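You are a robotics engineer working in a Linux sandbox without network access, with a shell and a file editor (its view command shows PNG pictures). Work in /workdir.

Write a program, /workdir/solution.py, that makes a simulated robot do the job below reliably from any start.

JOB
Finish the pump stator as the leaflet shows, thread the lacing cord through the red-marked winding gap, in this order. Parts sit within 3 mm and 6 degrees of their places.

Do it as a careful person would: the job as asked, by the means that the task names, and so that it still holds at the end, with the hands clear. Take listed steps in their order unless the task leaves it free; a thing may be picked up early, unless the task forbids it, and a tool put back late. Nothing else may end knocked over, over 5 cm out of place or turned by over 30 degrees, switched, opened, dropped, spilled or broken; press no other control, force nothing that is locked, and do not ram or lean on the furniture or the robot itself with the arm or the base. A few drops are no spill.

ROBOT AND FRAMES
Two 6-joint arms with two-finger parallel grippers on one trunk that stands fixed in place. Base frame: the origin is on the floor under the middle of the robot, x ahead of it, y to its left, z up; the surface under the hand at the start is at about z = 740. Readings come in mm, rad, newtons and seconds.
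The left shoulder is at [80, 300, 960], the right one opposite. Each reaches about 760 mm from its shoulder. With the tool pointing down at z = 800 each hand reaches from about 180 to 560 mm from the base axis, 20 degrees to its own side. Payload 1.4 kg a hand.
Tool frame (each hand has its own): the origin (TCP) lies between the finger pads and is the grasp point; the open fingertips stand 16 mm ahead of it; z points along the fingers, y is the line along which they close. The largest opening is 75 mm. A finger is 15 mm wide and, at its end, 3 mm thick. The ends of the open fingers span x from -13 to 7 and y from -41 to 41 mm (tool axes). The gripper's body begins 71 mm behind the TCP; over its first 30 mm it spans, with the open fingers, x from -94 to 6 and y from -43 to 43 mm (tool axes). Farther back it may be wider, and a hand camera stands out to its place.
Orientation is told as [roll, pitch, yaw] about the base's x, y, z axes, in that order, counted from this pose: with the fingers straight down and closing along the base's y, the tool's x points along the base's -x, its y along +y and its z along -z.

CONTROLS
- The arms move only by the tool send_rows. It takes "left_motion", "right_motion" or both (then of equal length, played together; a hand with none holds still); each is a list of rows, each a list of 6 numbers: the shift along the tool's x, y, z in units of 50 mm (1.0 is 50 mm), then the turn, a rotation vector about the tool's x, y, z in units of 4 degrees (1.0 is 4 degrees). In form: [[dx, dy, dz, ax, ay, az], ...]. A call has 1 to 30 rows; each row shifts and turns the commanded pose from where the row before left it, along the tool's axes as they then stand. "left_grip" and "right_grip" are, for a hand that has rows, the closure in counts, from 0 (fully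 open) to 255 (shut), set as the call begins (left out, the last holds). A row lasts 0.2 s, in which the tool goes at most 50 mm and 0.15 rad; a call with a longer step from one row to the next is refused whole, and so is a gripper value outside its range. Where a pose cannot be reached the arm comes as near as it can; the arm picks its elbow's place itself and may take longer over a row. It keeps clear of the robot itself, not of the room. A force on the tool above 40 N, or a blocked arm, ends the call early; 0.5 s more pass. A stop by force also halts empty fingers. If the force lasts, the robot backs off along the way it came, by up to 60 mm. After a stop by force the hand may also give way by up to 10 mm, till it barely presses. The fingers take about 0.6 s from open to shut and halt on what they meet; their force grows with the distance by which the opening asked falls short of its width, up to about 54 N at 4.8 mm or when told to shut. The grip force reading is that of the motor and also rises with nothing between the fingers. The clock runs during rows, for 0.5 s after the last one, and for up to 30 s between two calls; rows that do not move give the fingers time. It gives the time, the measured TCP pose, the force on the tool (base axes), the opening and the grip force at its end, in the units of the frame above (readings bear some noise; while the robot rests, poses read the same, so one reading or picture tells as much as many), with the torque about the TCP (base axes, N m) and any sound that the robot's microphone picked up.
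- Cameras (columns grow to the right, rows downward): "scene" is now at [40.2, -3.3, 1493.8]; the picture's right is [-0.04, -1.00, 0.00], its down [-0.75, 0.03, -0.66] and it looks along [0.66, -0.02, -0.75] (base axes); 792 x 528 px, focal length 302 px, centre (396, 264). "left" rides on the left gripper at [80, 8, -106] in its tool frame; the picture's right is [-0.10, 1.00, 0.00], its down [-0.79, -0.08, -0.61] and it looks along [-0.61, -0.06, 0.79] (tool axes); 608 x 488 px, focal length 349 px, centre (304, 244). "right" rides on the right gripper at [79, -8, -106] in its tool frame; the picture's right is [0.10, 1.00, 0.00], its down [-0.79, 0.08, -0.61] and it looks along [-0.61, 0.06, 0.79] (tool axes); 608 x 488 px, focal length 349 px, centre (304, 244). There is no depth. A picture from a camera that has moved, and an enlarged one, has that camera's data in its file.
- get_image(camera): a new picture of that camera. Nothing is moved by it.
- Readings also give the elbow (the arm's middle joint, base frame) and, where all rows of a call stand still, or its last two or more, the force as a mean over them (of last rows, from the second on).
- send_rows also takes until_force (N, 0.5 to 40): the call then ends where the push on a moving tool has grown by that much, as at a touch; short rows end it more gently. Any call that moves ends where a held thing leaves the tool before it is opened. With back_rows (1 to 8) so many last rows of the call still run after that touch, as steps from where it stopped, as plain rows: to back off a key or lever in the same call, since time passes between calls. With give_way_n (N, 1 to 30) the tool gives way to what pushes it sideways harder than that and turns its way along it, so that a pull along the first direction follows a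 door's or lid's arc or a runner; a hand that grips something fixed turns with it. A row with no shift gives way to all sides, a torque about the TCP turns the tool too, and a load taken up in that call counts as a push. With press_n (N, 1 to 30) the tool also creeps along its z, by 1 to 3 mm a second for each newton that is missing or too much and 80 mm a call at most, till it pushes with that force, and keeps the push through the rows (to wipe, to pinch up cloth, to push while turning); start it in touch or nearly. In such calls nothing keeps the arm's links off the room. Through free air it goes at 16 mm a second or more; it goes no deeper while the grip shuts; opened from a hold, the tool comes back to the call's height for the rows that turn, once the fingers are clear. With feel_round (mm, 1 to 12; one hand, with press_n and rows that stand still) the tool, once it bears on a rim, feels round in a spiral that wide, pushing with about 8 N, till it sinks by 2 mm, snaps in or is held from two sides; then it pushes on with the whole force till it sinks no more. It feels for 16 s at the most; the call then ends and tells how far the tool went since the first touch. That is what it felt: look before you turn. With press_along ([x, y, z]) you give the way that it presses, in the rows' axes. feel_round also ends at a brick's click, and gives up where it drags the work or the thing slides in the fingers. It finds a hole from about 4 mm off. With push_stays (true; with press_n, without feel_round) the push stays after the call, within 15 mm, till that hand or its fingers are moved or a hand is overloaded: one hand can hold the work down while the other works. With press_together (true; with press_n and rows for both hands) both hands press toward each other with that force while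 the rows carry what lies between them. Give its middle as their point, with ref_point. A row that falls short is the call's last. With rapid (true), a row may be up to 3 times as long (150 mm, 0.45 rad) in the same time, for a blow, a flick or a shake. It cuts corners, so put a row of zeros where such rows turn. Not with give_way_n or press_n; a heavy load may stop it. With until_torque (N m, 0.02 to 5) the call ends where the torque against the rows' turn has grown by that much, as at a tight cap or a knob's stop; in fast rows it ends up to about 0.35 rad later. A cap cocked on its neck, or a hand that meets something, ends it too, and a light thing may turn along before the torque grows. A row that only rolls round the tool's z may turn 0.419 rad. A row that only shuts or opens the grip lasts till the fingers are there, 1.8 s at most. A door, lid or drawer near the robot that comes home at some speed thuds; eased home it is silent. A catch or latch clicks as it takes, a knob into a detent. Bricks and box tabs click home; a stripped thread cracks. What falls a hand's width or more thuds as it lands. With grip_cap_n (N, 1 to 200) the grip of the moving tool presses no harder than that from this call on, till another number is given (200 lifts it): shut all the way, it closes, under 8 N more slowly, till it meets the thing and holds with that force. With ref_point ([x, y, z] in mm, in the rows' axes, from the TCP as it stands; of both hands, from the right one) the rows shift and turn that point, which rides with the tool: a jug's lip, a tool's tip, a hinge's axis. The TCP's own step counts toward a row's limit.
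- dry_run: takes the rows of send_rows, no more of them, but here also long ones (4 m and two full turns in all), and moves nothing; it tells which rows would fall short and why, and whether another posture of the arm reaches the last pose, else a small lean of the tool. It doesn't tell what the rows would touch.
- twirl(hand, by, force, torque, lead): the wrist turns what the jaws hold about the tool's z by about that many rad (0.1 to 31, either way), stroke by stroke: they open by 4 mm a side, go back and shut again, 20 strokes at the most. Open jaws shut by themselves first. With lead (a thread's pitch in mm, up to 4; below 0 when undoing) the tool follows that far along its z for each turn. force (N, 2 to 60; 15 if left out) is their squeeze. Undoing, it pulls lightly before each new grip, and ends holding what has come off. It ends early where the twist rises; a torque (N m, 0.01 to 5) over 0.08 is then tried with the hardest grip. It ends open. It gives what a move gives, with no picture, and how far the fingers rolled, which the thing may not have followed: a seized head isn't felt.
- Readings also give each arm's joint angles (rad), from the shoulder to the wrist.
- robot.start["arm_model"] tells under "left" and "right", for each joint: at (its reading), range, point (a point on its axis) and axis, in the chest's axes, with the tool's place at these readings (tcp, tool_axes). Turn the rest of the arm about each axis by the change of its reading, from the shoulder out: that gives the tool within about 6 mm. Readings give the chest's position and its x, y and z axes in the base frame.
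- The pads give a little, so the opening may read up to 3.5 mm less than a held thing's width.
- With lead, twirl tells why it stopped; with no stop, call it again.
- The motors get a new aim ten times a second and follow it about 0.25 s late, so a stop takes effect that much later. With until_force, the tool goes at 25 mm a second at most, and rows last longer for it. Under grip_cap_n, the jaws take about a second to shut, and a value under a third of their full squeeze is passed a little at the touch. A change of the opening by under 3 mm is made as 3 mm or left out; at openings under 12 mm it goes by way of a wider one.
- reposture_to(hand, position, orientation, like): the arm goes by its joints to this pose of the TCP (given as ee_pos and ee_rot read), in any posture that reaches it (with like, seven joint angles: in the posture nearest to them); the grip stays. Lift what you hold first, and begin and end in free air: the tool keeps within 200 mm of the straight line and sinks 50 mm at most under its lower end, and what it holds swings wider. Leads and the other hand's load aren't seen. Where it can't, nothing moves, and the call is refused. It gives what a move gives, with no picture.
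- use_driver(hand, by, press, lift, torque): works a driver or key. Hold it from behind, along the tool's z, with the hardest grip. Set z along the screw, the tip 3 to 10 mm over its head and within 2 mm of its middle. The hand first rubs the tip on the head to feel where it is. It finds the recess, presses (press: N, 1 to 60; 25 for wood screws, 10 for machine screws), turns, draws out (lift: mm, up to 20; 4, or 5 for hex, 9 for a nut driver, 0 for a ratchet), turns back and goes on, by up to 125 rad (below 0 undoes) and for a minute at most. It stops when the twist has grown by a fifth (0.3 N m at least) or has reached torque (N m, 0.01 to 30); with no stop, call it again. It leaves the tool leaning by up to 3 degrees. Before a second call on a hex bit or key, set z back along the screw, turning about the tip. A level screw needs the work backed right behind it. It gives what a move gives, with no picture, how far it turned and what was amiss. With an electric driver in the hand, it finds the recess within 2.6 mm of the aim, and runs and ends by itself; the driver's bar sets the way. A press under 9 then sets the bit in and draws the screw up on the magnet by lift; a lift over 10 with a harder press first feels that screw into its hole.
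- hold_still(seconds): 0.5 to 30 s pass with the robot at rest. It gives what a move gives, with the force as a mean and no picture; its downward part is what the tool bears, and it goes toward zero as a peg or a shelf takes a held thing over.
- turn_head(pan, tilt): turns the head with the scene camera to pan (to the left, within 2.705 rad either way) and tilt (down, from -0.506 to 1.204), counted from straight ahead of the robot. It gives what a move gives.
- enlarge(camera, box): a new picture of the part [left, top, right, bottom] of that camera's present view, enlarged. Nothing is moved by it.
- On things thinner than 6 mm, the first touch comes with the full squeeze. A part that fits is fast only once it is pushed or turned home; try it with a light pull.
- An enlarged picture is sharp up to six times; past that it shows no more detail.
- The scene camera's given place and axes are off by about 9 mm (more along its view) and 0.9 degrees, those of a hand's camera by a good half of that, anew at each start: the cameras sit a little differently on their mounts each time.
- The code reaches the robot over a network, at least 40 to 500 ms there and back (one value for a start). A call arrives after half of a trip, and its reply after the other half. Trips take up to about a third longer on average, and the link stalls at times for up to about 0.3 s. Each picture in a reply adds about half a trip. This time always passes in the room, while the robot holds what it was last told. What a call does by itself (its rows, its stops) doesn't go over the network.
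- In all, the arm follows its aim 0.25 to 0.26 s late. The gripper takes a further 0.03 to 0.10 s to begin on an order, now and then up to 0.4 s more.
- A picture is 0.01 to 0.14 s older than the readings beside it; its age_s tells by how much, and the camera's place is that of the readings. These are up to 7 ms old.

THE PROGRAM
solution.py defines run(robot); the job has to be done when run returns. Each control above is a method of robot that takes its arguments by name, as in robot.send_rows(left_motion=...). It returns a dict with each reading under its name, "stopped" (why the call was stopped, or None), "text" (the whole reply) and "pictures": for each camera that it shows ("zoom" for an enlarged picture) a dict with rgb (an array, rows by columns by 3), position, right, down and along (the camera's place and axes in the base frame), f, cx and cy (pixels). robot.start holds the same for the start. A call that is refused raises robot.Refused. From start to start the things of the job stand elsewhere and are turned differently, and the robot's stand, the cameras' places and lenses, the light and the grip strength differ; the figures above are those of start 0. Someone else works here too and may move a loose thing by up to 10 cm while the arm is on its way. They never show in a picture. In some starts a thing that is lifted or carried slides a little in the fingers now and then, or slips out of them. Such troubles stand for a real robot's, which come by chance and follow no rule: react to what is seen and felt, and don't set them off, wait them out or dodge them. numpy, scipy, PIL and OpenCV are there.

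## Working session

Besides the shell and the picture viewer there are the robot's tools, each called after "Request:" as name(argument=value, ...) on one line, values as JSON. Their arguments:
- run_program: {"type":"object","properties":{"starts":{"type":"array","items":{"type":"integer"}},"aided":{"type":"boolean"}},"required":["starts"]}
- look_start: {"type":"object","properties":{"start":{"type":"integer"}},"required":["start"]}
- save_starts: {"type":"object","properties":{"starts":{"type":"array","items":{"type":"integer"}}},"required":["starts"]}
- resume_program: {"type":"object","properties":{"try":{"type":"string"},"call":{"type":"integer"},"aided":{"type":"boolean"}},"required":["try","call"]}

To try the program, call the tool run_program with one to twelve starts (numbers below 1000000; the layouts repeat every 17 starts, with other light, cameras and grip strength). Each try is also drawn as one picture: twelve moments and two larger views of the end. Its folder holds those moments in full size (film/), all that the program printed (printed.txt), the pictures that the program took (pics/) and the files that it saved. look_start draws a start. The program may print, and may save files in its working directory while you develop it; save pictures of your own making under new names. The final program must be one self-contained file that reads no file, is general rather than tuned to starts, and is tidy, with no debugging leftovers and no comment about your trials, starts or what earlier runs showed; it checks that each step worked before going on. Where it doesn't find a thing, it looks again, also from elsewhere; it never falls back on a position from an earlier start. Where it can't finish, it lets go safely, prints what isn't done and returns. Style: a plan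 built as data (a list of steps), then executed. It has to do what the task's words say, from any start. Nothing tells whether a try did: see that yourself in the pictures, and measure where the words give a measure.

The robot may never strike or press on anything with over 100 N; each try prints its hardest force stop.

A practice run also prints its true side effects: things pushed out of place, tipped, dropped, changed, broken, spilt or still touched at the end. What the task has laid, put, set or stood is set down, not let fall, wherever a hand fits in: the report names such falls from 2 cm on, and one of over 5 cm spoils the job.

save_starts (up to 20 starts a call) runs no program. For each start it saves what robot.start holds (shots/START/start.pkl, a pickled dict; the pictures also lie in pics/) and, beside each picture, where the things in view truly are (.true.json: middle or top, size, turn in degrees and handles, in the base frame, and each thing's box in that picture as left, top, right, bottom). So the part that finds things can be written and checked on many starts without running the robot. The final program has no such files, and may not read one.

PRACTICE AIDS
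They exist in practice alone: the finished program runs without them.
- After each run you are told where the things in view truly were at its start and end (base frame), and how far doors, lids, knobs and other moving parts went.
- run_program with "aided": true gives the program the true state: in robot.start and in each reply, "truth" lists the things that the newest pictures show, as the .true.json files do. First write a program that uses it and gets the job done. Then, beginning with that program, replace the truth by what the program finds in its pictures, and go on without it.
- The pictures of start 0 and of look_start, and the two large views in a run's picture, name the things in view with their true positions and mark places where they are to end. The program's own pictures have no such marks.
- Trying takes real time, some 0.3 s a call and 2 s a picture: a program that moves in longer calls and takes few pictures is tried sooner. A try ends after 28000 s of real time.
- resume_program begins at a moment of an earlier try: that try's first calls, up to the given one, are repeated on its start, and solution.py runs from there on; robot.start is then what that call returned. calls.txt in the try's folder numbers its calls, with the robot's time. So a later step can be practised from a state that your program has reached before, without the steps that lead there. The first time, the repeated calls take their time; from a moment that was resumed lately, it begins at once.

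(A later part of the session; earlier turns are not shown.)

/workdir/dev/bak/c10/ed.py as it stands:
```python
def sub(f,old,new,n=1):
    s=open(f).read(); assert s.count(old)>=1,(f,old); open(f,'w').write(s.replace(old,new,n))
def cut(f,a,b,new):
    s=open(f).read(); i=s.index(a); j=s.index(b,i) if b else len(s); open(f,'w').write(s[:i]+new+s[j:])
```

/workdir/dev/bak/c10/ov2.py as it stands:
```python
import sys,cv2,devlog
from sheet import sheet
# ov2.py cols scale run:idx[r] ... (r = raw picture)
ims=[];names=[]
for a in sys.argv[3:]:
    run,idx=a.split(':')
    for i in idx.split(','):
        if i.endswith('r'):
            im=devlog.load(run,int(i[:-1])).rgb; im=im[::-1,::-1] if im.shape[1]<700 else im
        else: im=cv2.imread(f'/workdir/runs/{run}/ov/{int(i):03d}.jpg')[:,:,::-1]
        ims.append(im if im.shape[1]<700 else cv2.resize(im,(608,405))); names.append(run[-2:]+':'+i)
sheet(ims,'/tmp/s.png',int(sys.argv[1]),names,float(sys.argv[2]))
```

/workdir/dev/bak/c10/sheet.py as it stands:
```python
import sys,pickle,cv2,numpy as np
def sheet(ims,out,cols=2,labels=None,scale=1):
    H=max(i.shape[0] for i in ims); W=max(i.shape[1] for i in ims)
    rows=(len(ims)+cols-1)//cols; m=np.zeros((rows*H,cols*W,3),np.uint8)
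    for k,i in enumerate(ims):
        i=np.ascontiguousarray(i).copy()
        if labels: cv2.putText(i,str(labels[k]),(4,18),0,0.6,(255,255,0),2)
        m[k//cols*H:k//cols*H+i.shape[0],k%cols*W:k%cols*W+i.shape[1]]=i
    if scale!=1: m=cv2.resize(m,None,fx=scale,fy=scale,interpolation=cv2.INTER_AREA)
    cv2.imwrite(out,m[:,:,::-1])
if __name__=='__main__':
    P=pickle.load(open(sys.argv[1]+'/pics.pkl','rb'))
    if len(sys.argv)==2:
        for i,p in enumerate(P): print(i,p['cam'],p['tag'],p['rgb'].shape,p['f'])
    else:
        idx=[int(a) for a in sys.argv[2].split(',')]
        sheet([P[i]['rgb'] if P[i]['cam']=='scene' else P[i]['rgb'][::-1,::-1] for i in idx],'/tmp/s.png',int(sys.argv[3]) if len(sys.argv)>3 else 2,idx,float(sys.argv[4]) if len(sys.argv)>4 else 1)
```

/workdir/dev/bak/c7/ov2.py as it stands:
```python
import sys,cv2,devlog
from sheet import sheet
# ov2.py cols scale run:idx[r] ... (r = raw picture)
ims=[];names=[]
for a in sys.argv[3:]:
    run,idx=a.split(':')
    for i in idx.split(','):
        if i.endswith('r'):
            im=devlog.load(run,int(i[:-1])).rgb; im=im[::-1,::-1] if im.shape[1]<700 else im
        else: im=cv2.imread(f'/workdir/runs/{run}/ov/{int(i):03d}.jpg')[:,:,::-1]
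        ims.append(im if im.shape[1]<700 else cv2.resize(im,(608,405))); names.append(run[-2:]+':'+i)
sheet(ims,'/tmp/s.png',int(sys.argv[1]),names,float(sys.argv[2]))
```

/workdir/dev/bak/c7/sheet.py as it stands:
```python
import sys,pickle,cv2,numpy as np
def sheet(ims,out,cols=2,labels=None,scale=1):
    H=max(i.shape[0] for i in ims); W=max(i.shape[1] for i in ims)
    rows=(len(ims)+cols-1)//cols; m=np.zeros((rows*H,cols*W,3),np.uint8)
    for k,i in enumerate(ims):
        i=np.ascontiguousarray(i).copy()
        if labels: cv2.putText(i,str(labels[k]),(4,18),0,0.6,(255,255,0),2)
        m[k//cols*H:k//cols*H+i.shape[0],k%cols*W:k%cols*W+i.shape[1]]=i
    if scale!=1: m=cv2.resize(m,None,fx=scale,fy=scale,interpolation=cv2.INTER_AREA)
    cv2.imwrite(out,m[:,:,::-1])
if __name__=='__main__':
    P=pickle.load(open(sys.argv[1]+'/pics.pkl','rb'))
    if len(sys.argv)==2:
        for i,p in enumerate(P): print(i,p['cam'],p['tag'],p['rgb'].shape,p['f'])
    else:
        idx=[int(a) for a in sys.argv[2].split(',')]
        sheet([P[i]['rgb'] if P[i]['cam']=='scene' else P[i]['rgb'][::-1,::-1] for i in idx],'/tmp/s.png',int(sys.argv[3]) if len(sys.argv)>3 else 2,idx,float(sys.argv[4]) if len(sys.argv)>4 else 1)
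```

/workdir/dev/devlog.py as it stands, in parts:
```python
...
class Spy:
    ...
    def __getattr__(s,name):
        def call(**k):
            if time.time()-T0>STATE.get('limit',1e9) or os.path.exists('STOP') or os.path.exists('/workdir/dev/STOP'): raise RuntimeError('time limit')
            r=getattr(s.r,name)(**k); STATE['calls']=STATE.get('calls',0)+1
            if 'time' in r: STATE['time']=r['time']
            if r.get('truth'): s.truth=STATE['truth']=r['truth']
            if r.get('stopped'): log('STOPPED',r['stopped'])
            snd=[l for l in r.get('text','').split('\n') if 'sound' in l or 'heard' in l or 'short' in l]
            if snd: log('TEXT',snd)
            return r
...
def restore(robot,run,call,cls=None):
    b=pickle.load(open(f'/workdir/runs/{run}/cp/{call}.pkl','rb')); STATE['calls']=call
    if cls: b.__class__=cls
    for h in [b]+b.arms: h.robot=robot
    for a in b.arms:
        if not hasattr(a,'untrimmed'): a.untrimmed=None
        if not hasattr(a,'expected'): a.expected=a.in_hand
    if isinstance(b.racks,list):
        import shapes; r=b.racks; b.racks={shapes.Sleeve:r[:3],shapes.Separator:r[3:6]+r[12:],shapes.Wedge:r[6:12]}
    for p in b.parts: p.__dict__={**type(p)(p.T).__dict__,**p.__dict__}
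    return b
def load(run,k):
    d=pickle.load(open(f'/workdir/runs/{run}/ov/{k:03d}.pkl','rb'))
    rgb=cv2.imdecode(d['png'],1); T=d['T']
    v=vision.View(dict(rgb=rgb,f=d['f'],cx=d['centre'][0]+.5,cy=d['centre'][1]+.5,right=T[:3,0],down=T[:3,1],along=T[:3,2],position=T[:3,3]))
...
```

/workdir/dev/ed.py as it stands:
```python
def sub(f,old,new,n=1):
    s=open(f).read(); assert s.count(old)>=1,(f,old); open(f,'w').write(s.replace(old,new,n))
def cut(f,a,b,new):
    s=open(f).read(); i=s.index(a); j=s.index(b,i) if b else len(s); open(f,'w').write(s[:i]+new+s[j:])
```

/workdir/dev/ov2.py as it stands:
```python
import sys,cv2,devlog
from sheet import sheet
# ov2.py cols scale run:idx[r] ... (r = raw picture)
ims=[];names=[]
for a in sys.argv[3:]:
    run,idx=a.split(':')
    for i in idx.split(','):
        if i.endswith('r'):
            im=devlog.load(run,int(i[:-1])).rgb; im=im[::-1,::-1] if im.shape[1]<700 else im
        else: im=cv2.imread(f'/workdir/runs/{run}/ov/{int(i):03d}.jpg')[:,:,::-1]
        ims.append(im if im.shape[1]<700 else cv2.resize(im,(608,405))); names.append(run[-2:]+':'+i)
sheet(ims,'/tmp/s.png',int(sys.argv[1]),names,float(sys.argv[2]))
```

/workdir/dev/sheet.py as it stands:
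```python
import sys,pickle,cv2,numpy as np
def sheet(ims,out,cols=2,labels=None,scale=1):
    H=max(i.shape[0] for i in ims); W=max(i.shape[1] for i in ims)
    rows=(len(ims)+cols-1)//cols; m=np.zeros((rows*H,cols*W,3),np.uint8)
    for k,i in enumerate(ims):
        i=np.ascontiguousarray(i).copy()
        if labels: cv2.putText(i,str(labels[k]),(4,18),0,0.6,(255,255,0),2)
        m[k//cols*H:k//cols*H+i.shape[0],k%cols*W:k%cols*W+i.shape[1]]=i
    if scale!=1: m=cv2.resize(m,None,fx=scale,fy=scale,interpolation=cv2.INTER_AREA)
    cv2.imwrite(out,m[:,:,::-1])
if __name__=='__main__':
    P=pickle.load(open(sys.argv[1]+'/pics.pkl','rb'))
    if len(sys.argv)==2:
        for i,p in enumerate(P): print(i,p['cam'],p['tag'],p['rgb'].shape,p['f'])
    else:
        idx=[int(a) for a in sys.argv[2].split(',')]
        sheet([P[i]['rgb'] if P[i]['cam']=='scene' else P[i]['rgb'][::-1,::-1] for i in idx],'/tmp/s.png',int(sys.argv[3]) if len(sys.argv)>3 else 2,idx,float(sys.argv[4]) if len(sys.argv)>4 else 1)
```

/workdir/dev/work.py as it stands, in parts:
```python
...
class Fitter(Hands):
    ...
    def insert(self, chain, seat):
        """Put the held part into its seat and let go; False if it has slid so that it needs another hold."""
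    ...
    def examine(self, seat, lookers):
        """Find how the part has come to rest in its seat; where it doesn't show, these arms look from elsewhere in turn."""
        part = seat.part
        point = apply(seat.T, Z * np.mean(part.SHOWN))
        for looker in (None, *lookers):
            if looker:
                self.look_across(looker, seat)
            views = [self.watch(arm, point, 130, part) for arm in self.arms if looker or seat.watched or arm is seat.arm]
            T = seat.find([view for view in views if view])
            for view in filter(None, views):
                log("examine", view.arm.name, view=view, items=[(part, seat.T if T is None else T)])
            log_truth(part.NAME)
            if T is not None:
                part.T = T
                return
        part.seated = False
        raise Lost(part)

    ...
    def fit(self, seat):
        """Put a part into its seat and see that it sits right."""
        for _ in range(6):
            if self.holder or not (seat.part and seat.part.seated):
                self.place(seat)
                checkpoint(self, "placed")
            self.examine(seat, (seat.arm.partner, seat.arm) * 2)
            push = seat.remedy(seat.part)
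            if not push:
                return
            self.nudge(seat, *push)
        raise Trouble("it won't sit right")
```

```bash
cd /workdir/dev; cat > /tmp/e3.py <<'EOF'
import sys; sys.path.insert(0,'/workdir/dev')
from ed import *
sub('work.py','''            if T is not None:
                part.T = T
                return
''','''            if T is not None:
                part.T, part.seated, part.lost = T, True, False
                return
''')
sub('work.py','''        """Put a part into its seat and see that it sits right."""
''','''        """Put a part into its seat and see that it sits right; one that was lost there is looked for there once more."""
        if seat.part and seat.part.lost and not self.holder:
            with contextlib.suppress(Lost):
                self.examine(seat, (seat.arm, seat.arm.partner))
''')
sub('devlog.py',"    for p in b.parts: p.__dict__={**type(p)(p.T).__dict__,**p.__dict__}\n","""    for p in b.parts: p.__dict__={**type(p)(p.T).__dict__,**p.__dict__}
    for st in getattr(b,'steps',[]):
        for a in st.arguments:
            if type(a).__name__=='Gap': a.__dict__.update(type(a)().__dict__)
""")
EOF
python3 /tmp/e3.py; cd ../runs; for f in 025*/log.txt 028*/log.txt; do echo ${f%/*}; awk '/===== 14/{print "  ", last} /TRUTH/{last=$0; sub(/.*TRUTH/,"",last)} END{print "  ", last}' $f | sed 's/|/\n/g' | grep pse | tr -s ' ' | tr '\n' '|'; echo; done; grep -h "SEATED\|TRUTH" 028_start129/log.txt | tail -1
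```

```text
025_start51
 pse a20.9 r58.9 z33 t0 y-69 | pse a-22.7 r59.6 z32 t0 y-114 | pse a-66.9 r58.7 z32 t0 y-158 | pse a20.9 r58.9 z33 t0 y-69 | pse a-22.7 r59.6 z32 t0 y-114 | pse a-66.9 r58.7 z32 t0 y-158 |
025_start52
 pse a22.7 r59.6 z33 t0 y-68 | pse a-21.8 r59.2 z32 t0 y-113 | pse a-65.6 r60.4 z33 t0 y-156 | pse a22.7 r59.6 z33 t0 y-68 | pse a-21.8 r59.2 z32 t0 y-113 | pse a-65.6 r60.4 z33 t0 y-156 |
025_start53

025_start54
 pse a20.6 r59.8 z33 t0 y-68 | pse a-68.6 r60.2 z33 t2 y-160 | pse a-22.7 r59.6 z33 t0 y-113 | pse a20.6 r59.8 z33 t0 y-68 | pse a-68.2 r59.2 z33 t0 y-160 | pse a-22.7 r59.6 z33 t0 y-113 |
025_start55
 pse a20.6 r59.8 z33 t0 y-69 | pse a-24.0 r59.1 z33 t0 y-113 | pse a-68.2 r59.2 z33 t0 y-159 | pse a20.6 r59.8 z33 t0 y-69 | pse a-24.0 r59.1 z33 t0 y-113 | pse a-68.2 r59.2 z33 t0 y-159 |
025_start57
 pse a21.8 r59.2 z33 t0 y-68 | pse a-21.4 r60.2 z33 t0 y-112 | pse a-67.3 r59.6 z33 t0 y-155 | pse a21.8 r59.2 z33 t0 y-68 | pse a-21.4 r60.2 z33 t0 y-112 | pse a-67.3 r59.6 z33 t0 y-155 |
025_start58
 pse a21.8 r59.2 z32 t0 y-68 | pse a-23.1 r58.7 z33 t0 y-113 | pse a-66.9 r58.7 z32 t0 y-157 | pse a21.8 r59.2 z32 t0 y-68 | pse a-23.1 r58.7 z33 t0 y-113 | pse a-66.9 r58.7 z32 t0 y-157 |
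025_start67
 pse a20.9 r58.9 z32 t0 y-68 | pse a-23.6 r60.0 z33 t0 y-113 | pse a-66.9 r58.7 z33 t0 y-158 | pse a20.9 r58.9 z32 t0 y-68 | pse a-23.6 r60.0 z33 t0 y-113 | pse a-66.9 r58.7 z33 t0 y-158 |
028_start124
 pse a21.8 r59.2 z33 t0 y-68 | pse a-21.8 r59.2 z32 t0 y-113 | pse a-66.0 r59.1 z33 t0 y-157 | pse a21.8 r59.2 z33 t0 y-68 | pse a-21.8 r59.2 z32 t0 y-113 | pse a-66.0 r59.1 z33 t0 y-157 |
028_start126
 pse a21.8 r59.2 z32 t0 y-67 | pse a-22.7 r59.6 z33 t0 y-114 | pse a-66.9 r58.7 z33 t0 y-157 | pse a21.8 r59.2 z32 t0 y-67 | pse a-22.7 r59.6 z33 t0 y-114 | pse a-66.9 r58.7 z33 t0 y-157 |
028_start128
 pse a21.4 r60.2 z33 t0 y-68 | pse a-22.7 r59.6 z33 t0 y-115 | pse a-67.3 r59.6 z33 t0 y-159 | pse a21.4 r60.2 z33 t0 y-68 | pse a-22.7 r59.6 z33 t0 y-115 | pse a-67.3 r59.6 z33 t0 y-159 |
028_start129
 pse a20.9 r58.9 z32 t0 y-69 | pse a-20.9 r58.9 z33 t0 y-112 | pse a-67.8 r58.3 z33 t0 y-158 | pse a20.9 r58.9 z32 t0 y-69 | pse a-20.9 r58.9 z33 t0 y-112 | pse a-67.8 r58.3 z33 t0 y-158 |
028_start130
 pse a20.9 r58.9 z32 t0 y-69 | pse a-24.0 r59.1 z33 t0 y-112 | pse a-66.4 r60.0 z33 t0 y-158 | pse a20.9 r58.9 z32 t0 y-69 | pse a-24.0 r59.1 z33 t0 y-112 | pse a-66.4 r60.0 z33 t0 y-158 |
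028_start131
 pse a21.8 r59.2 z32 t0 y-69 | pse a-23.1 r58.7 z33 t0 y-113 | pse a-66.9 r58.7 z33 t0 y-158 | pse a21.8 r59.2 z32 t0 y-69 | pse a-23.1 r58.7 z33 t0 y-113 | pse a-66.9 r58.7 z33 t0 y-158 |
028_start132
 pse a22.3 r60.5 z33 t0 y-67 | pse a-21.8 r59.2 z33 t0 y-112 | pse a22.3 r60.5 z33 t0 y-67 | pse a-21.8 r59.2 z33 t0 y-112 |
028_start133
 pse a20.9 r58.9 z33 t0 y-69 | pse a-23.6 r60.0 z32 t0 y-114 | pse a-21.8 r5.4 z-51 t90 y-127 | pse a20.9 r58.9 z33 t0 y-69 | pse a-23.6 r60.0 z32 t0 y-114 | pse a-21.8 r5.4 z-51 t90 y-127 |
028_start134
 pse a21.8 r59.2 z33 t0 y-68 | pse a-21.8 r59.2 z33 t0 y-113 | pse a-68.2 r59.2 z32 t0 y-159 | pse a21.8 r59.2 z33 t0 y-68 | pse a-21.8 r59.2 z33 t0 y-113 | pse a-68.2 r59.2 z32 t0 y-159 |
028_start135
 pse a21.8 r59.2 z32 t0 y-68 | pse a-24.0 r59.1 z33 t0 y-115 | pse a-68.2 r59.2 z33 t0 y-157 | pse a21.8 r59.2 z32 t0 y-68 | pse a-24.0 r59.1 z33 t0 y-115 | pse a-68.2 r59.2 z33 t0 y-157 |
 2211 c748 t1207 TRUTH swe a-11.6 r44.9 z-22 t0 y-102 | swe a-34.0 r44.7 z-22 t0 y-123 | swe a-56.0 r44.7 z-22 t0 y-145 | swe a10.3 r44.7 z-22 t0 y-79 | swe a34.0 r44.7 z-22 t0 y-56 | swe a56.0 r44.7 z-22 t0 y-33 | pse a20.9 r58.9 z32 t0 y-69 | pse a-20.9 r58.9 z33 t0 y-112 | pse a-67.8 r58.3 z33 t0 y-158 | rsl a66.9 r66.3 z61 t0 y-53 | ysl a90.0 r66.0 z61 t0 y-30 | bsl a112.0 r66.9 z61 t0 y-68 
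```

```bash
cd /workdir/dev; cat > drive.json <<'EOF'
{"all":{"limit":6500},"126":{"resume":["028_start126",722],"before":"g=job.steps[19].arguments[0]; g.part.lost=True; g.released=12.6"}}
EOF
cat /workdir/solution.py
```

```text
import sys
sys.path.insert(0,'/workdir/dev')
from drive import run
```

Request:
resume_program(try="028_start126", call=722, aided=true)

```text
start 126: the program ran to its end; ended at 1784 s after 85 calls; force stops 0; side effects: none; picture: runs/029_start126/film.png
truly, at the start (base frame, mm): slot wedge middle [446.0, 465.0, 779.0], turned -90.0 degrees; slot wedge middle [446.0, 429.0, 779.0], turned -90.0 degrees; slot wedge middle [446.0, 393.0, 779.0], turned -90.0 degrees; slot wedge middle [446.0, 357.0, 779.0], turned -90.0 degrees; slot wedge middle [446.0, 321.0, 779.0], turned -90.0 degrees; slot wedge middle [446.0, 285.0, 779.0], turned -90.0 degrees; phase separator middle [425.0, -100.0, 766.0], turned -90.0 degrees; phase separator middle [425.0, -148.0, 766.0], turned -90.0 degrees; phase separator middle [425.0, -196.0, 766.0], turned -90.0 degrees; red lead sleeve middle [425.0, -282.0, 782.0], turned -90.0 degrees; yellow lead sleeve middle [425.0, -319.0, 782.0], turned -90.0 degrees; blue lead sleeve middle [425.0, -245.0, 782.0], turned -90.0 degrees; lacing cord middle [400.0, 45.0, 773.0]; red-marked winding gap top [454.0, 104.0, 843.0], turned -45.0 degrees; lacing bodkin middle [419.0, -19.0, 755.0], turned -89.0 degrees; pump stator leaflet middle [764.0, 241.0, 873.0], turned -82.0 degrees
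truly, at the end (base frame, mm): slot wedge middle [532.0, 170.0, 813.0], turned -56.0 degrees; slot wedge middle [520.0, 182.0, 813.0], turned -33.0 degrees; slot wedge middle [539.0, 153.0, 813.0], turned -77.0 degrees; slot wedge middle [539.0, 136.0, 813.0], turned -105.0 degrees; slot wedge middle [532.0, 120.0, 813.0], turned -124.0 degrees; slot wedge middle [520.0, 108.0, 813.0], turned -148.0 degrees; phase separator middle [550.0, 167.0, 867.0], turned -67.0 degrees; phase separator middle [550.0, 122.0, 868.0], turned -114.0 degrees; phase separator middle [518.0, 91.0, 868.0], turned -157.0 degrees; red lead sleeve middle [520.0, 205.0, 896.0], turned -92.0 degrees; yellow lead sleeve middle [495.0, 212.0, 896.0], turned -75.0 degrees; blue lead sleeve middle [470.0, 206.0, 896.0], turned -35.0 degrees; lacing cord middle [406.0, 124.0, 823.0]; red-marked winding gap top [454.0, 104.0, 843.0], turned -45.0 degrees; yellow patch lead middle [400.0, 649.0, 743.0]; lacing bodkin middle [357.0, 188.0, 741.0], turned -133.0 degrees
```

```bash
cd /workdir/dev; cut -c1-170 /workdir/runs/029_start126/log.txt | grep -v route | head -120
```

```text
 2085 c0 t0 wall clock 1798989752.52 
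 2085 c722 t0 ===== 19 drawing the bodkin out of the gap cpu 1 MB 87 
 2085 c722 t0 CHECKPOINT 722 step 19 
 2086 c723 t0 stator left 0.53 191 [-0.03  0.01  0.03 -0.02 -0.06 -0.05] [ov1]
 2088 c724 t0 stator right 0.73 257 [ 0.07  0.05  0.01 -0.05  0.1  -0.  ] [ov2]
 2096 c724 t0 SEATED 0.68 108 [-14.36 -10.69   0.09  -9.54  18.1   -1.51] 
 2096 c724 t0 examine left [ov3]
 2096 c724 t0 examine right [ov4]
 2096 c724 t0 TRUTH lbo a-143.1 r45.0 z11 t20 y-125 
 2104 c725 t0 stator left 0.54 181 [ 0.01  0.12 -0.03 -0.08 -0.09 -0.04] [ov5]
 2106 c726 t0 stator right 0.72 237 [-0.04 -0.03  0.05 -0.05  0.02  0.02] [ov6]
 2113 c726 t0 SEATED 0.66 103 [-14.2  -11.1    1.62 -10.29  18.02  -1.63] 
 2113 c726 t0 examine left [ov7]
 2113 c726 t0 examine right [ov8]
 2113 c726 t0 TRUTH lbo a-143.1 r45.0 z11 t20 y-125 
 2118 c726 t0 fingering 65 0.80 left [[  0.96  -0.25   0.07]
 [  0.04  -0.13  -0.99]
 [-32.26   2.34  33.95]] [ 11.32 -11.32   0.     0.     0.     0.  ] 
 2146 c729 t1587 vantage right 0.53 17 [  34.3  -260.86  166.72] 
 2156 c731 t1594 stator right 0.58 191 [-1.61  3.21  1.68  0.04 -0.08 -0.16] [ov9]
 2159 c732 t1598   settle [1.22 0.21 0.98] [-2.97  1.37 -0.86] 
 2161 c733 t1598 stator left 0.79 309 [ 1.64  0.63  1.21 -0.6   0.14 -0.03] [ov10]
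 2165 c734 t1603   settle [ 0.24  1.07 -1.36] [ 0.24 -0.51  1.02] 
 2167 c735 t1603 stator left 0.67 298 [-0.06  0.   -0.07  0.11  0.06  0.09] [ov11]
 2172 c736 t1607   settle [ 0.52  1.13 -1.69] [ 0.25 -0.58  1.28] 
 2174 c737 t1609   settle [-0.68  0.12 -1.  ] [0.51 0.04 1.03] 
 2176 c738 t1609 stator left 0.67 271 [-0.16 -0.78 -0.03  0.16 -0.13  0.05] [ov12]
 2176 c738 t1609   lead 15.91 [-0.85 -0.85 -1.09] lag [-0.26  1.02 -2.36] [0.51 0.04 1.03] 
 2181 c739 t1613   lead 15.01 [-0.32 -0.32  2.2 ] lag [ 1.24 -0.45  0.28] [-2.43  1.42 -0.38] 
 2183 c740 t1614   lead 11.84 [-1.   -1.    1.02] lag [ 0.24 -1.2   0.42] [-1.21  0.88  0.09] 
 2185 c741 t1616   lead 8.59 [-0.33 -0.33 -0.26] lag [ 0.13 -0.96 -0.25] [-4.72  2.59 -0.6 ] 
 2188 c742 t1617   lead 5.48 [ 0.14  0.14 -0.04] lag [ 0.33 -0.61 -0.18] [-3.2   1.93 -0.43] 
 2191 c743 t1619   lead 2.52 [-0.2  -0.2   0.07] lag [-0.08 -0.71 -0.1 ] [-3.21  1.82 -0.13] 
 2194 c744 t1620   lead 0.12 [ 0.08  0.08 -0.03] lag [ 0.15 -0.62 -0.16] [-2.72  1.8  -0.46] 
 2195 c745 t1620 nudged [-0.16  0.01  0.03 -0.11 -0.06 -0.02] [ov13]
 2203 c748 t1626 stator left 0.72 335 [ 0.12  0.3   0.48 -0.05 -0.01 -0.1 ] [ov14]
 2205 c749 t1626 stator right 0.61 174 [-0.02  0.11 -0.03 -0.   -0.04 -0.09] [ov15]
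 2213 c749 t1626 SEATED 0.79 113 [   4.93    0.41    2.26    0.17    4.13 -179.93] 
 2213 c749 t1626 examine left [ov16]
 2213 c749 t1626 examine right [ov17]
 2213 c749 t1626 TRUTH lbo a-136.7 r48.1 z1 t0 y-138 
 2214 c749 t1626 bore 34 [(20.0), (24.999999999999996)] 12.50 
 2217 c749 t1626 vantage left 0.96 8 [-167.23  176.33  191.54] 
 2242 c752 t1649 stator left 0.69 301 [-1.55 -0.6  -0.61 -0.04  0.37 -0.05] [ov18]
 2255 c754 t1659 stator right 0.79 112 [-0.13  1.3  -0.99 -0.15  0.02 -0.16] [ov19]
 2260 c755 t1663   settle [ 0.25 -0.51 -2.52] [-0.16 -0.05  1.06] 
 2260 c755 t1663   lead 10.82 [ 0.38 -0.38 -2.52] lag [ 0.25 -0.51 -2.52] [-0.16 -0.05  1.06] 
 2263 c756 t1665   lead 9.41 [-0.1   0.1   0.32] lag [ 1.13  0.86 -1.19] [-2.45 -2.54  0.27] 
 2265 c757 t1666   lead 6.22 [ 0.01 -0.01 -0.41] lag [ 1.05  0.68 -1.73] [-2.04 -2.22  1.02] 
 2267 c758 t1668   lead 2.66 [-0.24  0.24  0.07] lag [ 0.41  0.53 -1.49] [-2.1  -1.73  0.72] 
 2269 c759 t1670   lead 0.74 [-0.22  0.22  0.17] lag [ 0.69  1.06 -1.36] [-1.94 -1.69 -0.51] 
 2270 c760 t1670 pinch [ov20]
 2273 c761 t1672 cord 2.20 
 2273 c761 t1672   lead 8.60 [ 1.5  -1.5   0.44] lag [ 0.31  0.3  -2.  ] [-0.13 -0.05  0.62] 
 2277 c762 t1674   lead 5.25 [ 1.07 -1.07  0.31] lag [ 0.97  0.57 -1.95] [-2.96 -2.72  1.21] 
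 2281 c763 t1675   lead 1.78 [ 0.77 -0.77 -0.88] lag [ 0.51 -0.14 -2.96] [-2.26 -1.92  0.69] 
 2286 c764 t1677   lead 0.97 [ 0.81 -0.81 -0.88] lag [ 1.53  0.18 -3.37] [-3.71 -3.23  1.9 ] 
 2288 c765 t1677 pushed [ov21]
 2308 c771 t1692 stator right 0.66 220 [ 1.1  -0.5   0.72  0.05  0.03 -0.02] [ov22]
 2311 c772 t1692 stator right 0.68 227 [ 0.03  0.06 -0.03  0.03  0.01 -0.01] [ov23]
 2314 c772 t1692 SEATED 0.81 44 [ 4.94  0.72 -2.51  4.12 -0.07  0.  ] 
 2314 c772 t1692 examine right [ov24]
 2314 c772 t1692 TRUTH lbo a-136.8 r43.9 z1 t0 y-139 
 2314 c772 t1692 bite 13.31 
 2314 c772 t1692 CHECKPOINT 772 pushed 
 2323 c774 t1702   settle [ 0.76  1.18 -2.83] [-3.32 -3.16 -0.31] 
 2325 c775 t1702 stator right 0.77 151 [ 1.55 -1.86  1.8   0.01 -0.08 -0.29] [ov25]
 2325 c775 t1702   lead 22.00 [ 0.57 -2.14 -0.75] lag [ 0.75  1.19 -2.83] [-3.32 -3.16 -0.31] 
 2328 c776 t1705   lead 17.63 [ 1.58 -1.3   0.13] lag [ 1.95  0.59 -2.09] [-1.06 -0.95  0.54] 
 2329 c777 t1706   lead 12.95 [-0.56 -0.49 -0.5 ] lag [ 0.5   0.35 -2.08] [-3.27 -3.02 -0.32] 
 2331 c778 t1708   lead 9.71 [-0.89  0.43 -0.22] lag [ 0.13  1.28 -2.73] [-4.62 -4.39 -0.41] 
 2333 c779 t1710   lead 6.18 [-0.23  0.12 -0.05] lag [ 0.44  1.42 -3.09] [-1.39 -0.99  0.33] 
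 2335 c780 t1711   lead 2.72 [-0.93  0.2  -0.35] lag [-0.54  1.42 -3.11] [-5.86 -5.88 -0.22] 
 2337 c781 t1713   lead 0.20 [-0.26  0.19 -0.03] lag [-0.43  1.52 -2.99] [-3.64 -3.68  0.24] 
 2344 c784 t1717 astride [ 2.06  3.25 -4.08  0.54 -0.39 -0.11] [5.31 5.9  0.06] [ov26]
 2351 c786 t1720 closed 3.50 [ 1.1   1.54 -0.8   0.06 -0.07 -0.12] [-1.8 -2.   0.2] [ov27]
 2373 c788 t1725 pulled [-24.58 -24.17   8.01] [0.94 1.17 0.37] 3.50 [ov28]
 2373 c788 t1725 TRUTH lbo a-129.8 r15.6 z29 t21 y-135 
 2373 c788 t1725 ===== 20 drawing the cord through cpu 57 MB 128 
 2373 c788 t1725 CHECKPOINT 788 step 20 
 2386 c790 t1729 pulled [-34.18 -34.31  24.99] [ 2.16  1.89 -4.35] 3.50 [ov29]
 2386 c790 t1729 TRUTH lbo a-131.8 r25.5 z39 t34 y-136 
 2414 c793 t1740 pulled [-49.41 -50.94 195.04] [ 0.58  0.44 -0.97] 3.50 [ov30]
 2414 c793 t1740 TRUTH lbo a-132.7 r35.4 z204 t85 y-141 
 2414 c793 t1740 CHECKPOINT 793 drawn 
 2414 c793 t1740 ===== 21 laying the bodkin down cpu 57 MB 128 
 2414 c793 t1740 CHECKPOINT 793 step 21 
 2442 c796 t1750 pulled [-131.26   46.01  122.18] [-1.85 -4.08 -1.05] 3.50 [ov31]
 2442 c796 t1750 TRUTH lacing bodkin [-105.   71.  123.] t75 y-137 
 2459 c798 t1757 pulled [-132.59   45.93   27.7 ] [-2.19 -3.47 -0.27] 3.50 [ov32]
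 2459 c798 t1757 TRUTH lacing bodkin [-107.   70.   24.] t69 y-135 
 2472 c800 t1762 pulled [-132.     46.03  -30.86] [-0.78 -0.61 -0.12] 3.50 [ov33]
 2472 c800 t1762 TRUTH lacing bodkin [-107.   69.  -39.] t63 y-136 
 2482 c802 t1767 pulled [-127.04   52.88  -55.05] [-1.16 -2.07  4.14] 3.50 [ov34]
 2482 c802 t1767 TRUTH lacing bodkin [-103.   75.  -63.] t58 y-135 
 2482 c802 t1767   lead 48.19 [-4.18 -5.05  0.  ] lag [ -3.94  -4.69 -21.7 ] [-1.16 -2.07  4.14] 
 2489 c804 t1772 ===== 22 clearing the hands cpu 58 MB 128 
 2489 c804 t1772 CHECKPOINT 804 step 22 
 2500 c807 t1783 end [ov35]
 2500 c807 t1783 TRUTH swe a34.0 r44.7 z-22 t0 y-56 | swe a56.0 r44.7 z-22 t0 y-33 | swe a10.3 r44.7 z-22 t0 y-77 | swe a-11.6 r44.9 z-22 t0 y-105 | swe a-34.0 r44.7 z-22
```

View /workdir/runs/029_start126/film.png

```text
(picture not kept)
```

```bash
cd /workdir/runs; for f in 025*/log.txt 028*/log.txt; do sed -n '/===== 21/,/===== 22/p' $f | awk -v f=${f%/*} '/TRUTH/{t=$0; sub(/.*bodkin/,"",t)} /  lead /{l=l" "int($5); F=$NF} END{print f, t, "| lead", l, F}'; done; grep -h "closed\|astride" 028*/log.txt | grep -A1 astride | grep -v "^--" | cut -c18-110
```

```text
025_start51  [-103.   69.  -67.] t2 y-120  | lead  27 25 22 20 17 12 10 8 7 7 7 7 7 3.24]
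025_start52  [-109.   71.  -77.] t90 y-120  | lead  28 27 27 26 24 23 22 ]
025_start53  | lead  
025_start54  [-115.  100.  -71.] t177 y-106  | lead  25 22 17 14 13 11 8 8 8 7 7 7 2.36]
025_start55  [-105.   69.  -69.] t5 y-106  | lead  28 22 19 19 15 13 11 11 11 10 10 3.43]
025_start57  [-106.   70.  -70.] t1 y-120  | lead  27 23 20 17 15 12 11 11 11 11 11 2.48]
025_start58  [-112.   63.  -68.] t1 y-135  | lead  27 23 20 17 13 13 8 8 7 7 7 7 2.61]
025_start67  [-108.   70.  -74.] t2 y-119  | lead  24 21 18 16 12 9 9 3.53]
028_start124  [-102.   84.  -66.] t51 y-120  | lead  46 4.07]
028_start126  | lead  
028_start128  [-98. 106. -65.] t55 y-121  | lead  49 4.48]
028_start129  [-104.   86.  -72.] t1 y-90  | lead  28 24 21 18 16 13 11 11 11 4.04]
028_start130  [-102.  108.  -67.] t50 y-106  | lead  44 4.27]
028_start131  [-121.   78.  -68.] t1 y-90  | lead  29 24 20 19 18 14 8 8 8 8 8 8 7 3.42]
028_start132  [-101.  101.  -64.] t58 y-105  | lead  50 5.23]
028_start133  [-105.   89.  -68.] t2 y-106  | lead  30 27 26 21 20 15 15 15 15 15 15 2.97]
028_start134  [-112.   71.  -70.] t2 y-106  | lead  27 23 22 19 16 13 12 12 12 12 12 3.56]
028_start135  [-98.  83. -60.] t103 y-136  | lead  57 5.48]
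astride [ 0.14  1.11  0.98 -0.14 -0.08 -0.06] [-0.82 -0.92  0.06] [ov347]
closed 3.70 [ 0.13  0.72  0.98 -0.06 -0.01 -0.01] [-2.13 -1.57  0.01] [ov348]
astride [ 1.4   0.58 -3.52  0.11  0.11 -0.2 ] [5.06 3.24 0.31] [ov415]
closed 3.50 [ 1.5   0.57 -3.39  0.18  0.02 -0.2 ] [2.82 2.37 0.29] [ov416]
astride [-0.56  0.59 -0.87 -0.03 -0.03 -0.11] [-0.99 -0.5  -0.04] [ov393]
closed 3.50 [-0.67  0.59 -1.56  0.01 -0.15 -0.02] [2.35 1.06 0.95] [ov394]
astride [-0.05  0.84  1.69  0.04 -0.12 -0.17] [-4.32 -1.99 -1.14] [ov375]
closed 3.70 [ 0.57  0.95  2.2   0.   -0.23 -0.22] [0.49 0.05 0.28] [ov376]
astride [ 2.85  3.63  0.13  0.59 -0.71 -0.03] [4.3  3.31 1.91] [ov393]
closed 3.50 [ 5.52  0.94  0.19 -0.08 -1.44 -0.03] [-0.4  -0.92  0.28] [ov394]
astride [-0.94 -0.06 -4.02 -0.19  0.13 -0.03] [ 2.99  2.23 -0.24] [ov541]
closed 3.70 [-0.74 -0.16 -3.3  -0.27  0.21 -0.03] [-1.85 -1.24 -0.03] [ov542]
 astride [ 2.82  2.29 -5.05  0.29 -0.53 -0.21] [ 4.24  2.58 -0.1 ] [ov880]
 closed 3.60 [ 2.43  2.6  -5.05  0.2  -0.45 -0.21] [-0.11  0.41  0.  ] [ov881]
astride [ 0.22 -0.29 -2.76 -0.15  0.32 -0.3 ] [3.98 2.73 0.12] [ov390]
closed 3.50 [ 0.02 -0.38 -2.77 -0.31  0.33 -0.23] [-0.39 -0.2  -0.27] [ov391]
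astride [ 2.77  2.4  -3.33  0.62 -0.39  0.25] [ 2.86  3.38 -0.34] [ov425]
closed 3.50 [ 2.35  2.9  -3.31  0.83 -0.51  0.22] [4.18 4.49 0.47] [ov426]
```

```bash
cd /workdir/runs; for f in 025_start5[1578]/log.txt 028_start1{24,28,29,30,31,32,33,35}/log.txt; do echo ${f%/*}; sed -n '/ astride /,/===== 21/p' $f | grep "pulled\|TRUTH\|STOP\|TEXT" | cut -d' ' -f5- | sed 's/\[ov.*//' | tr -s ' ' | tr '\n' ' ' | cut -c1-330; echo; done; cd ../dev;  ./py ov2.py 4 0.8 029_start126:26,27,28,29 028_start135:425,426,427,428
```

```text
025_start51
pulled [-25.3 -23.33 0.02] [ 2.95 1.89 -0.67] 3.50  TRUTH lbo a-139.4 r9.2 z18 t23 y-135  pulled [-28.67 -25.51 44.27] [-0.26 0.07 -1.41] 3.50  TRUTH lbo a-144.0 r13.6 z63 t23 y-135  pulled [-50.5 -47.26 194. ] [ 1.27 0.94 -0.39] 3.50  TRUTH lbo a-138.6 r45.3 z213 t23 y-135  

025_start55
pulled [-19.92 -25.61 2.41] [ 1.88 1.26 -0.29] 3.60  TRUTH lbo a-116.6 r8.9 z19 t21 y-135  pulled [-23.12 -27.81 43.46] [ 0.07 -0.04 -1.71] 3.60  TRUTH lbo a-128.7 r12.8 z60 t21 y-135  pulled [-43.78 -50.94 193.37] [-0.55 -0.12 -1.39] 3.60  TRUTH lbo a-133.2 r43.9 z211 t21 y-135  

025_start57
pulled [-24.96 -23.93 0.7 ] [ 2.53 2.27 -0.14] 3.50  TRUTH lbo a-149.0 r11.7 z17 t24 y-135  pulled [-28.99 -26.5 40.51] [ 0.06 -0.29 -1.69] 3.50  TRUTH lbo a-147.3 r16.6 z56 t26 y-135  pulled [-49.49 -45.48 192.76] [-0.81 -0.75 -1.5 ] 3.50  TRUTH lbo a-143.9 r45.8 z208 t26 y-135  

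025_start58
pulled [-24.37 -23.54 2.69] [1.72 1.75 0.12] 3.50  TRUTH lbo a-138.0 r13.5 z23 t22 y-135  pulled [-24.72 -30.1 42.65] [ 1.23 0.8 -1.49] 3.50  TRUTH lbo a-115.2 r18.8 z63 t24 y-135  pulled [-47.36 -51.91 191.67] [ 0. -0.08 -1.31] 3.50  TRUTH lbo a-131.6 r48.2 z212 t24 y-135  

028_start124
pulled [-26.6 -24.38 0.94] [ 2.06 1.59 -0.4 ] 3.70  TRUTH lbo a-147.5 r13.0 z18 t17 y-135  pulled [-37.87 -33.1 28.32] [-0.07 -0.47 -4.08] 3.70  TRUTH lbo a-145.0 r24.4 z38 t33 y-135  pulled [-50.53 -48.17 196.26] [-1.15 -0.67 -1.95] 3.70  TRUTH lbo a-145.8 r33.8 z200 t82 y-139  

028_start128
pulled [-26.73 -28.61 5.61] [-0.76 -0.94 1.15] 3.50  TRUTH lbo a-125.5 r17.2 z22 t20 y-136  pulled [-34.22 -34.8 25.33] [ 1.44 0.89 -5.36] 3.50  TRUTH lbo a-135.0 r24.0 z36 t29 y-136  pulled [-49.04 -48.74 194.39] [-0.97 -0.52 -1.83] 3.50  TRUTH lbo a-140.0 r32.6 z198 t82 y-138  

028_start129
pulled [-26.96 -30.52 3.57] [ 1.74 0.09 -0.15] 3.50  TRUTH lbo a-126.9 r15.0 z14 t15 y-135  pulled [-28.11 -29.44 45.93] [ 0.17 -0.21 -1.45] 3.50  TRUTH lbo a-137.7 r14.9 z56 t16 y-135  pulled [-49.54 -51. 198.32] [-2.46 -1.02 -1.83] 3.50  TRUTH lbo a-139.4 r46.1 z209 t16 y-135  

028_start130
pulled [-43.85 -41.36 -11.16] [-1.61 -2.63 1.5 ] 3.70  TRUTH lbo a-135.0 r36.8 z6 t9 y-137  pulled [-38.18 -33.21 26.24] [ 0.12 0.14 -4.21] 3.70  TRUTH lbo a-141.7 r24.2 z38 t31 y-136  pulled [-51.75 -49.13 197.02] [-2.82 -0.61 -2.26] 3.30  TRUTH lbo a-143.5 r33.6 z203 t82 y-139  

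028_start131
pulled [-25.57 -25.92 0.49] [ 0.57 0.31 -0.58] 3.50  TRUTH lbo a-123.7 r7.2 z19 t25 y-135  pulled [-27.59 -27.54 43.62] [ 0.5 0.81 -1.22] 3.50  TRUTH lbo a-126.9 r10.0 z62 t25 y-135  pulled [-49.8 -49.13 192.98] [-0.19 0.08 -1.21] 3.50  TRUTH lbo a-135.0 r42.4 z211 t26 y-135  

028_start132
pulled [-26.5 -26.28 0.82] [ 2.73 1.55 -0.86] 3.70  TRUTH lbo a-140.2 r15.6 z17 t23 y-135  pulled [-35.11 -33.99 26.65] [ 1.28 0.67 -4.94] 3.70  TRUTH lbo a-143.1 r25.0 z38 t31 y-135  pulled [-51.82 -50.99 195.86] [-0.33 0.06 -1.4 ] 3.70  TRUTH lbo a-144.1 r35.8 z201 t83 y-138  

028_start133
pulled [-24.84 -27.2 1.86] [ 2.86 1.24 -1.04] 3.60  TRUTH lbo a-135.0 r14.1 z17 t23 y-136  pulled [-28.35 -28.96 46.02] [-0.16 -0.13 -1.62] 3.60  TRUTH lbo a-141.8 r17.8 z61 t23 y-136  pulled [-48.32 -50.63 197.56] [-1.88 -0.43 -1.9 ] 3.60  TRUTH lbo a-138.5 r46.8 z214 t23 y-136  

028_start135
pulled [-24.91 -24.46 4.32] [ 2.37 2.46 -0.69] 3.50  TRUTH lbo a-132.0 r13.5 z17 t151 y-135  pulled [-33.95 -34.02 27.6 ] [ 0.42 0.51 -4.57] 3.50  TRUTH lbo a-133.4 r24.8 z37 t147 y-135  pulled [-50.42 -50.69 195.59] [-0.58 -0.81 -1.39] 3.50  TRUTH lbo a-136.3 r30.4 z199 t81 y47  
```

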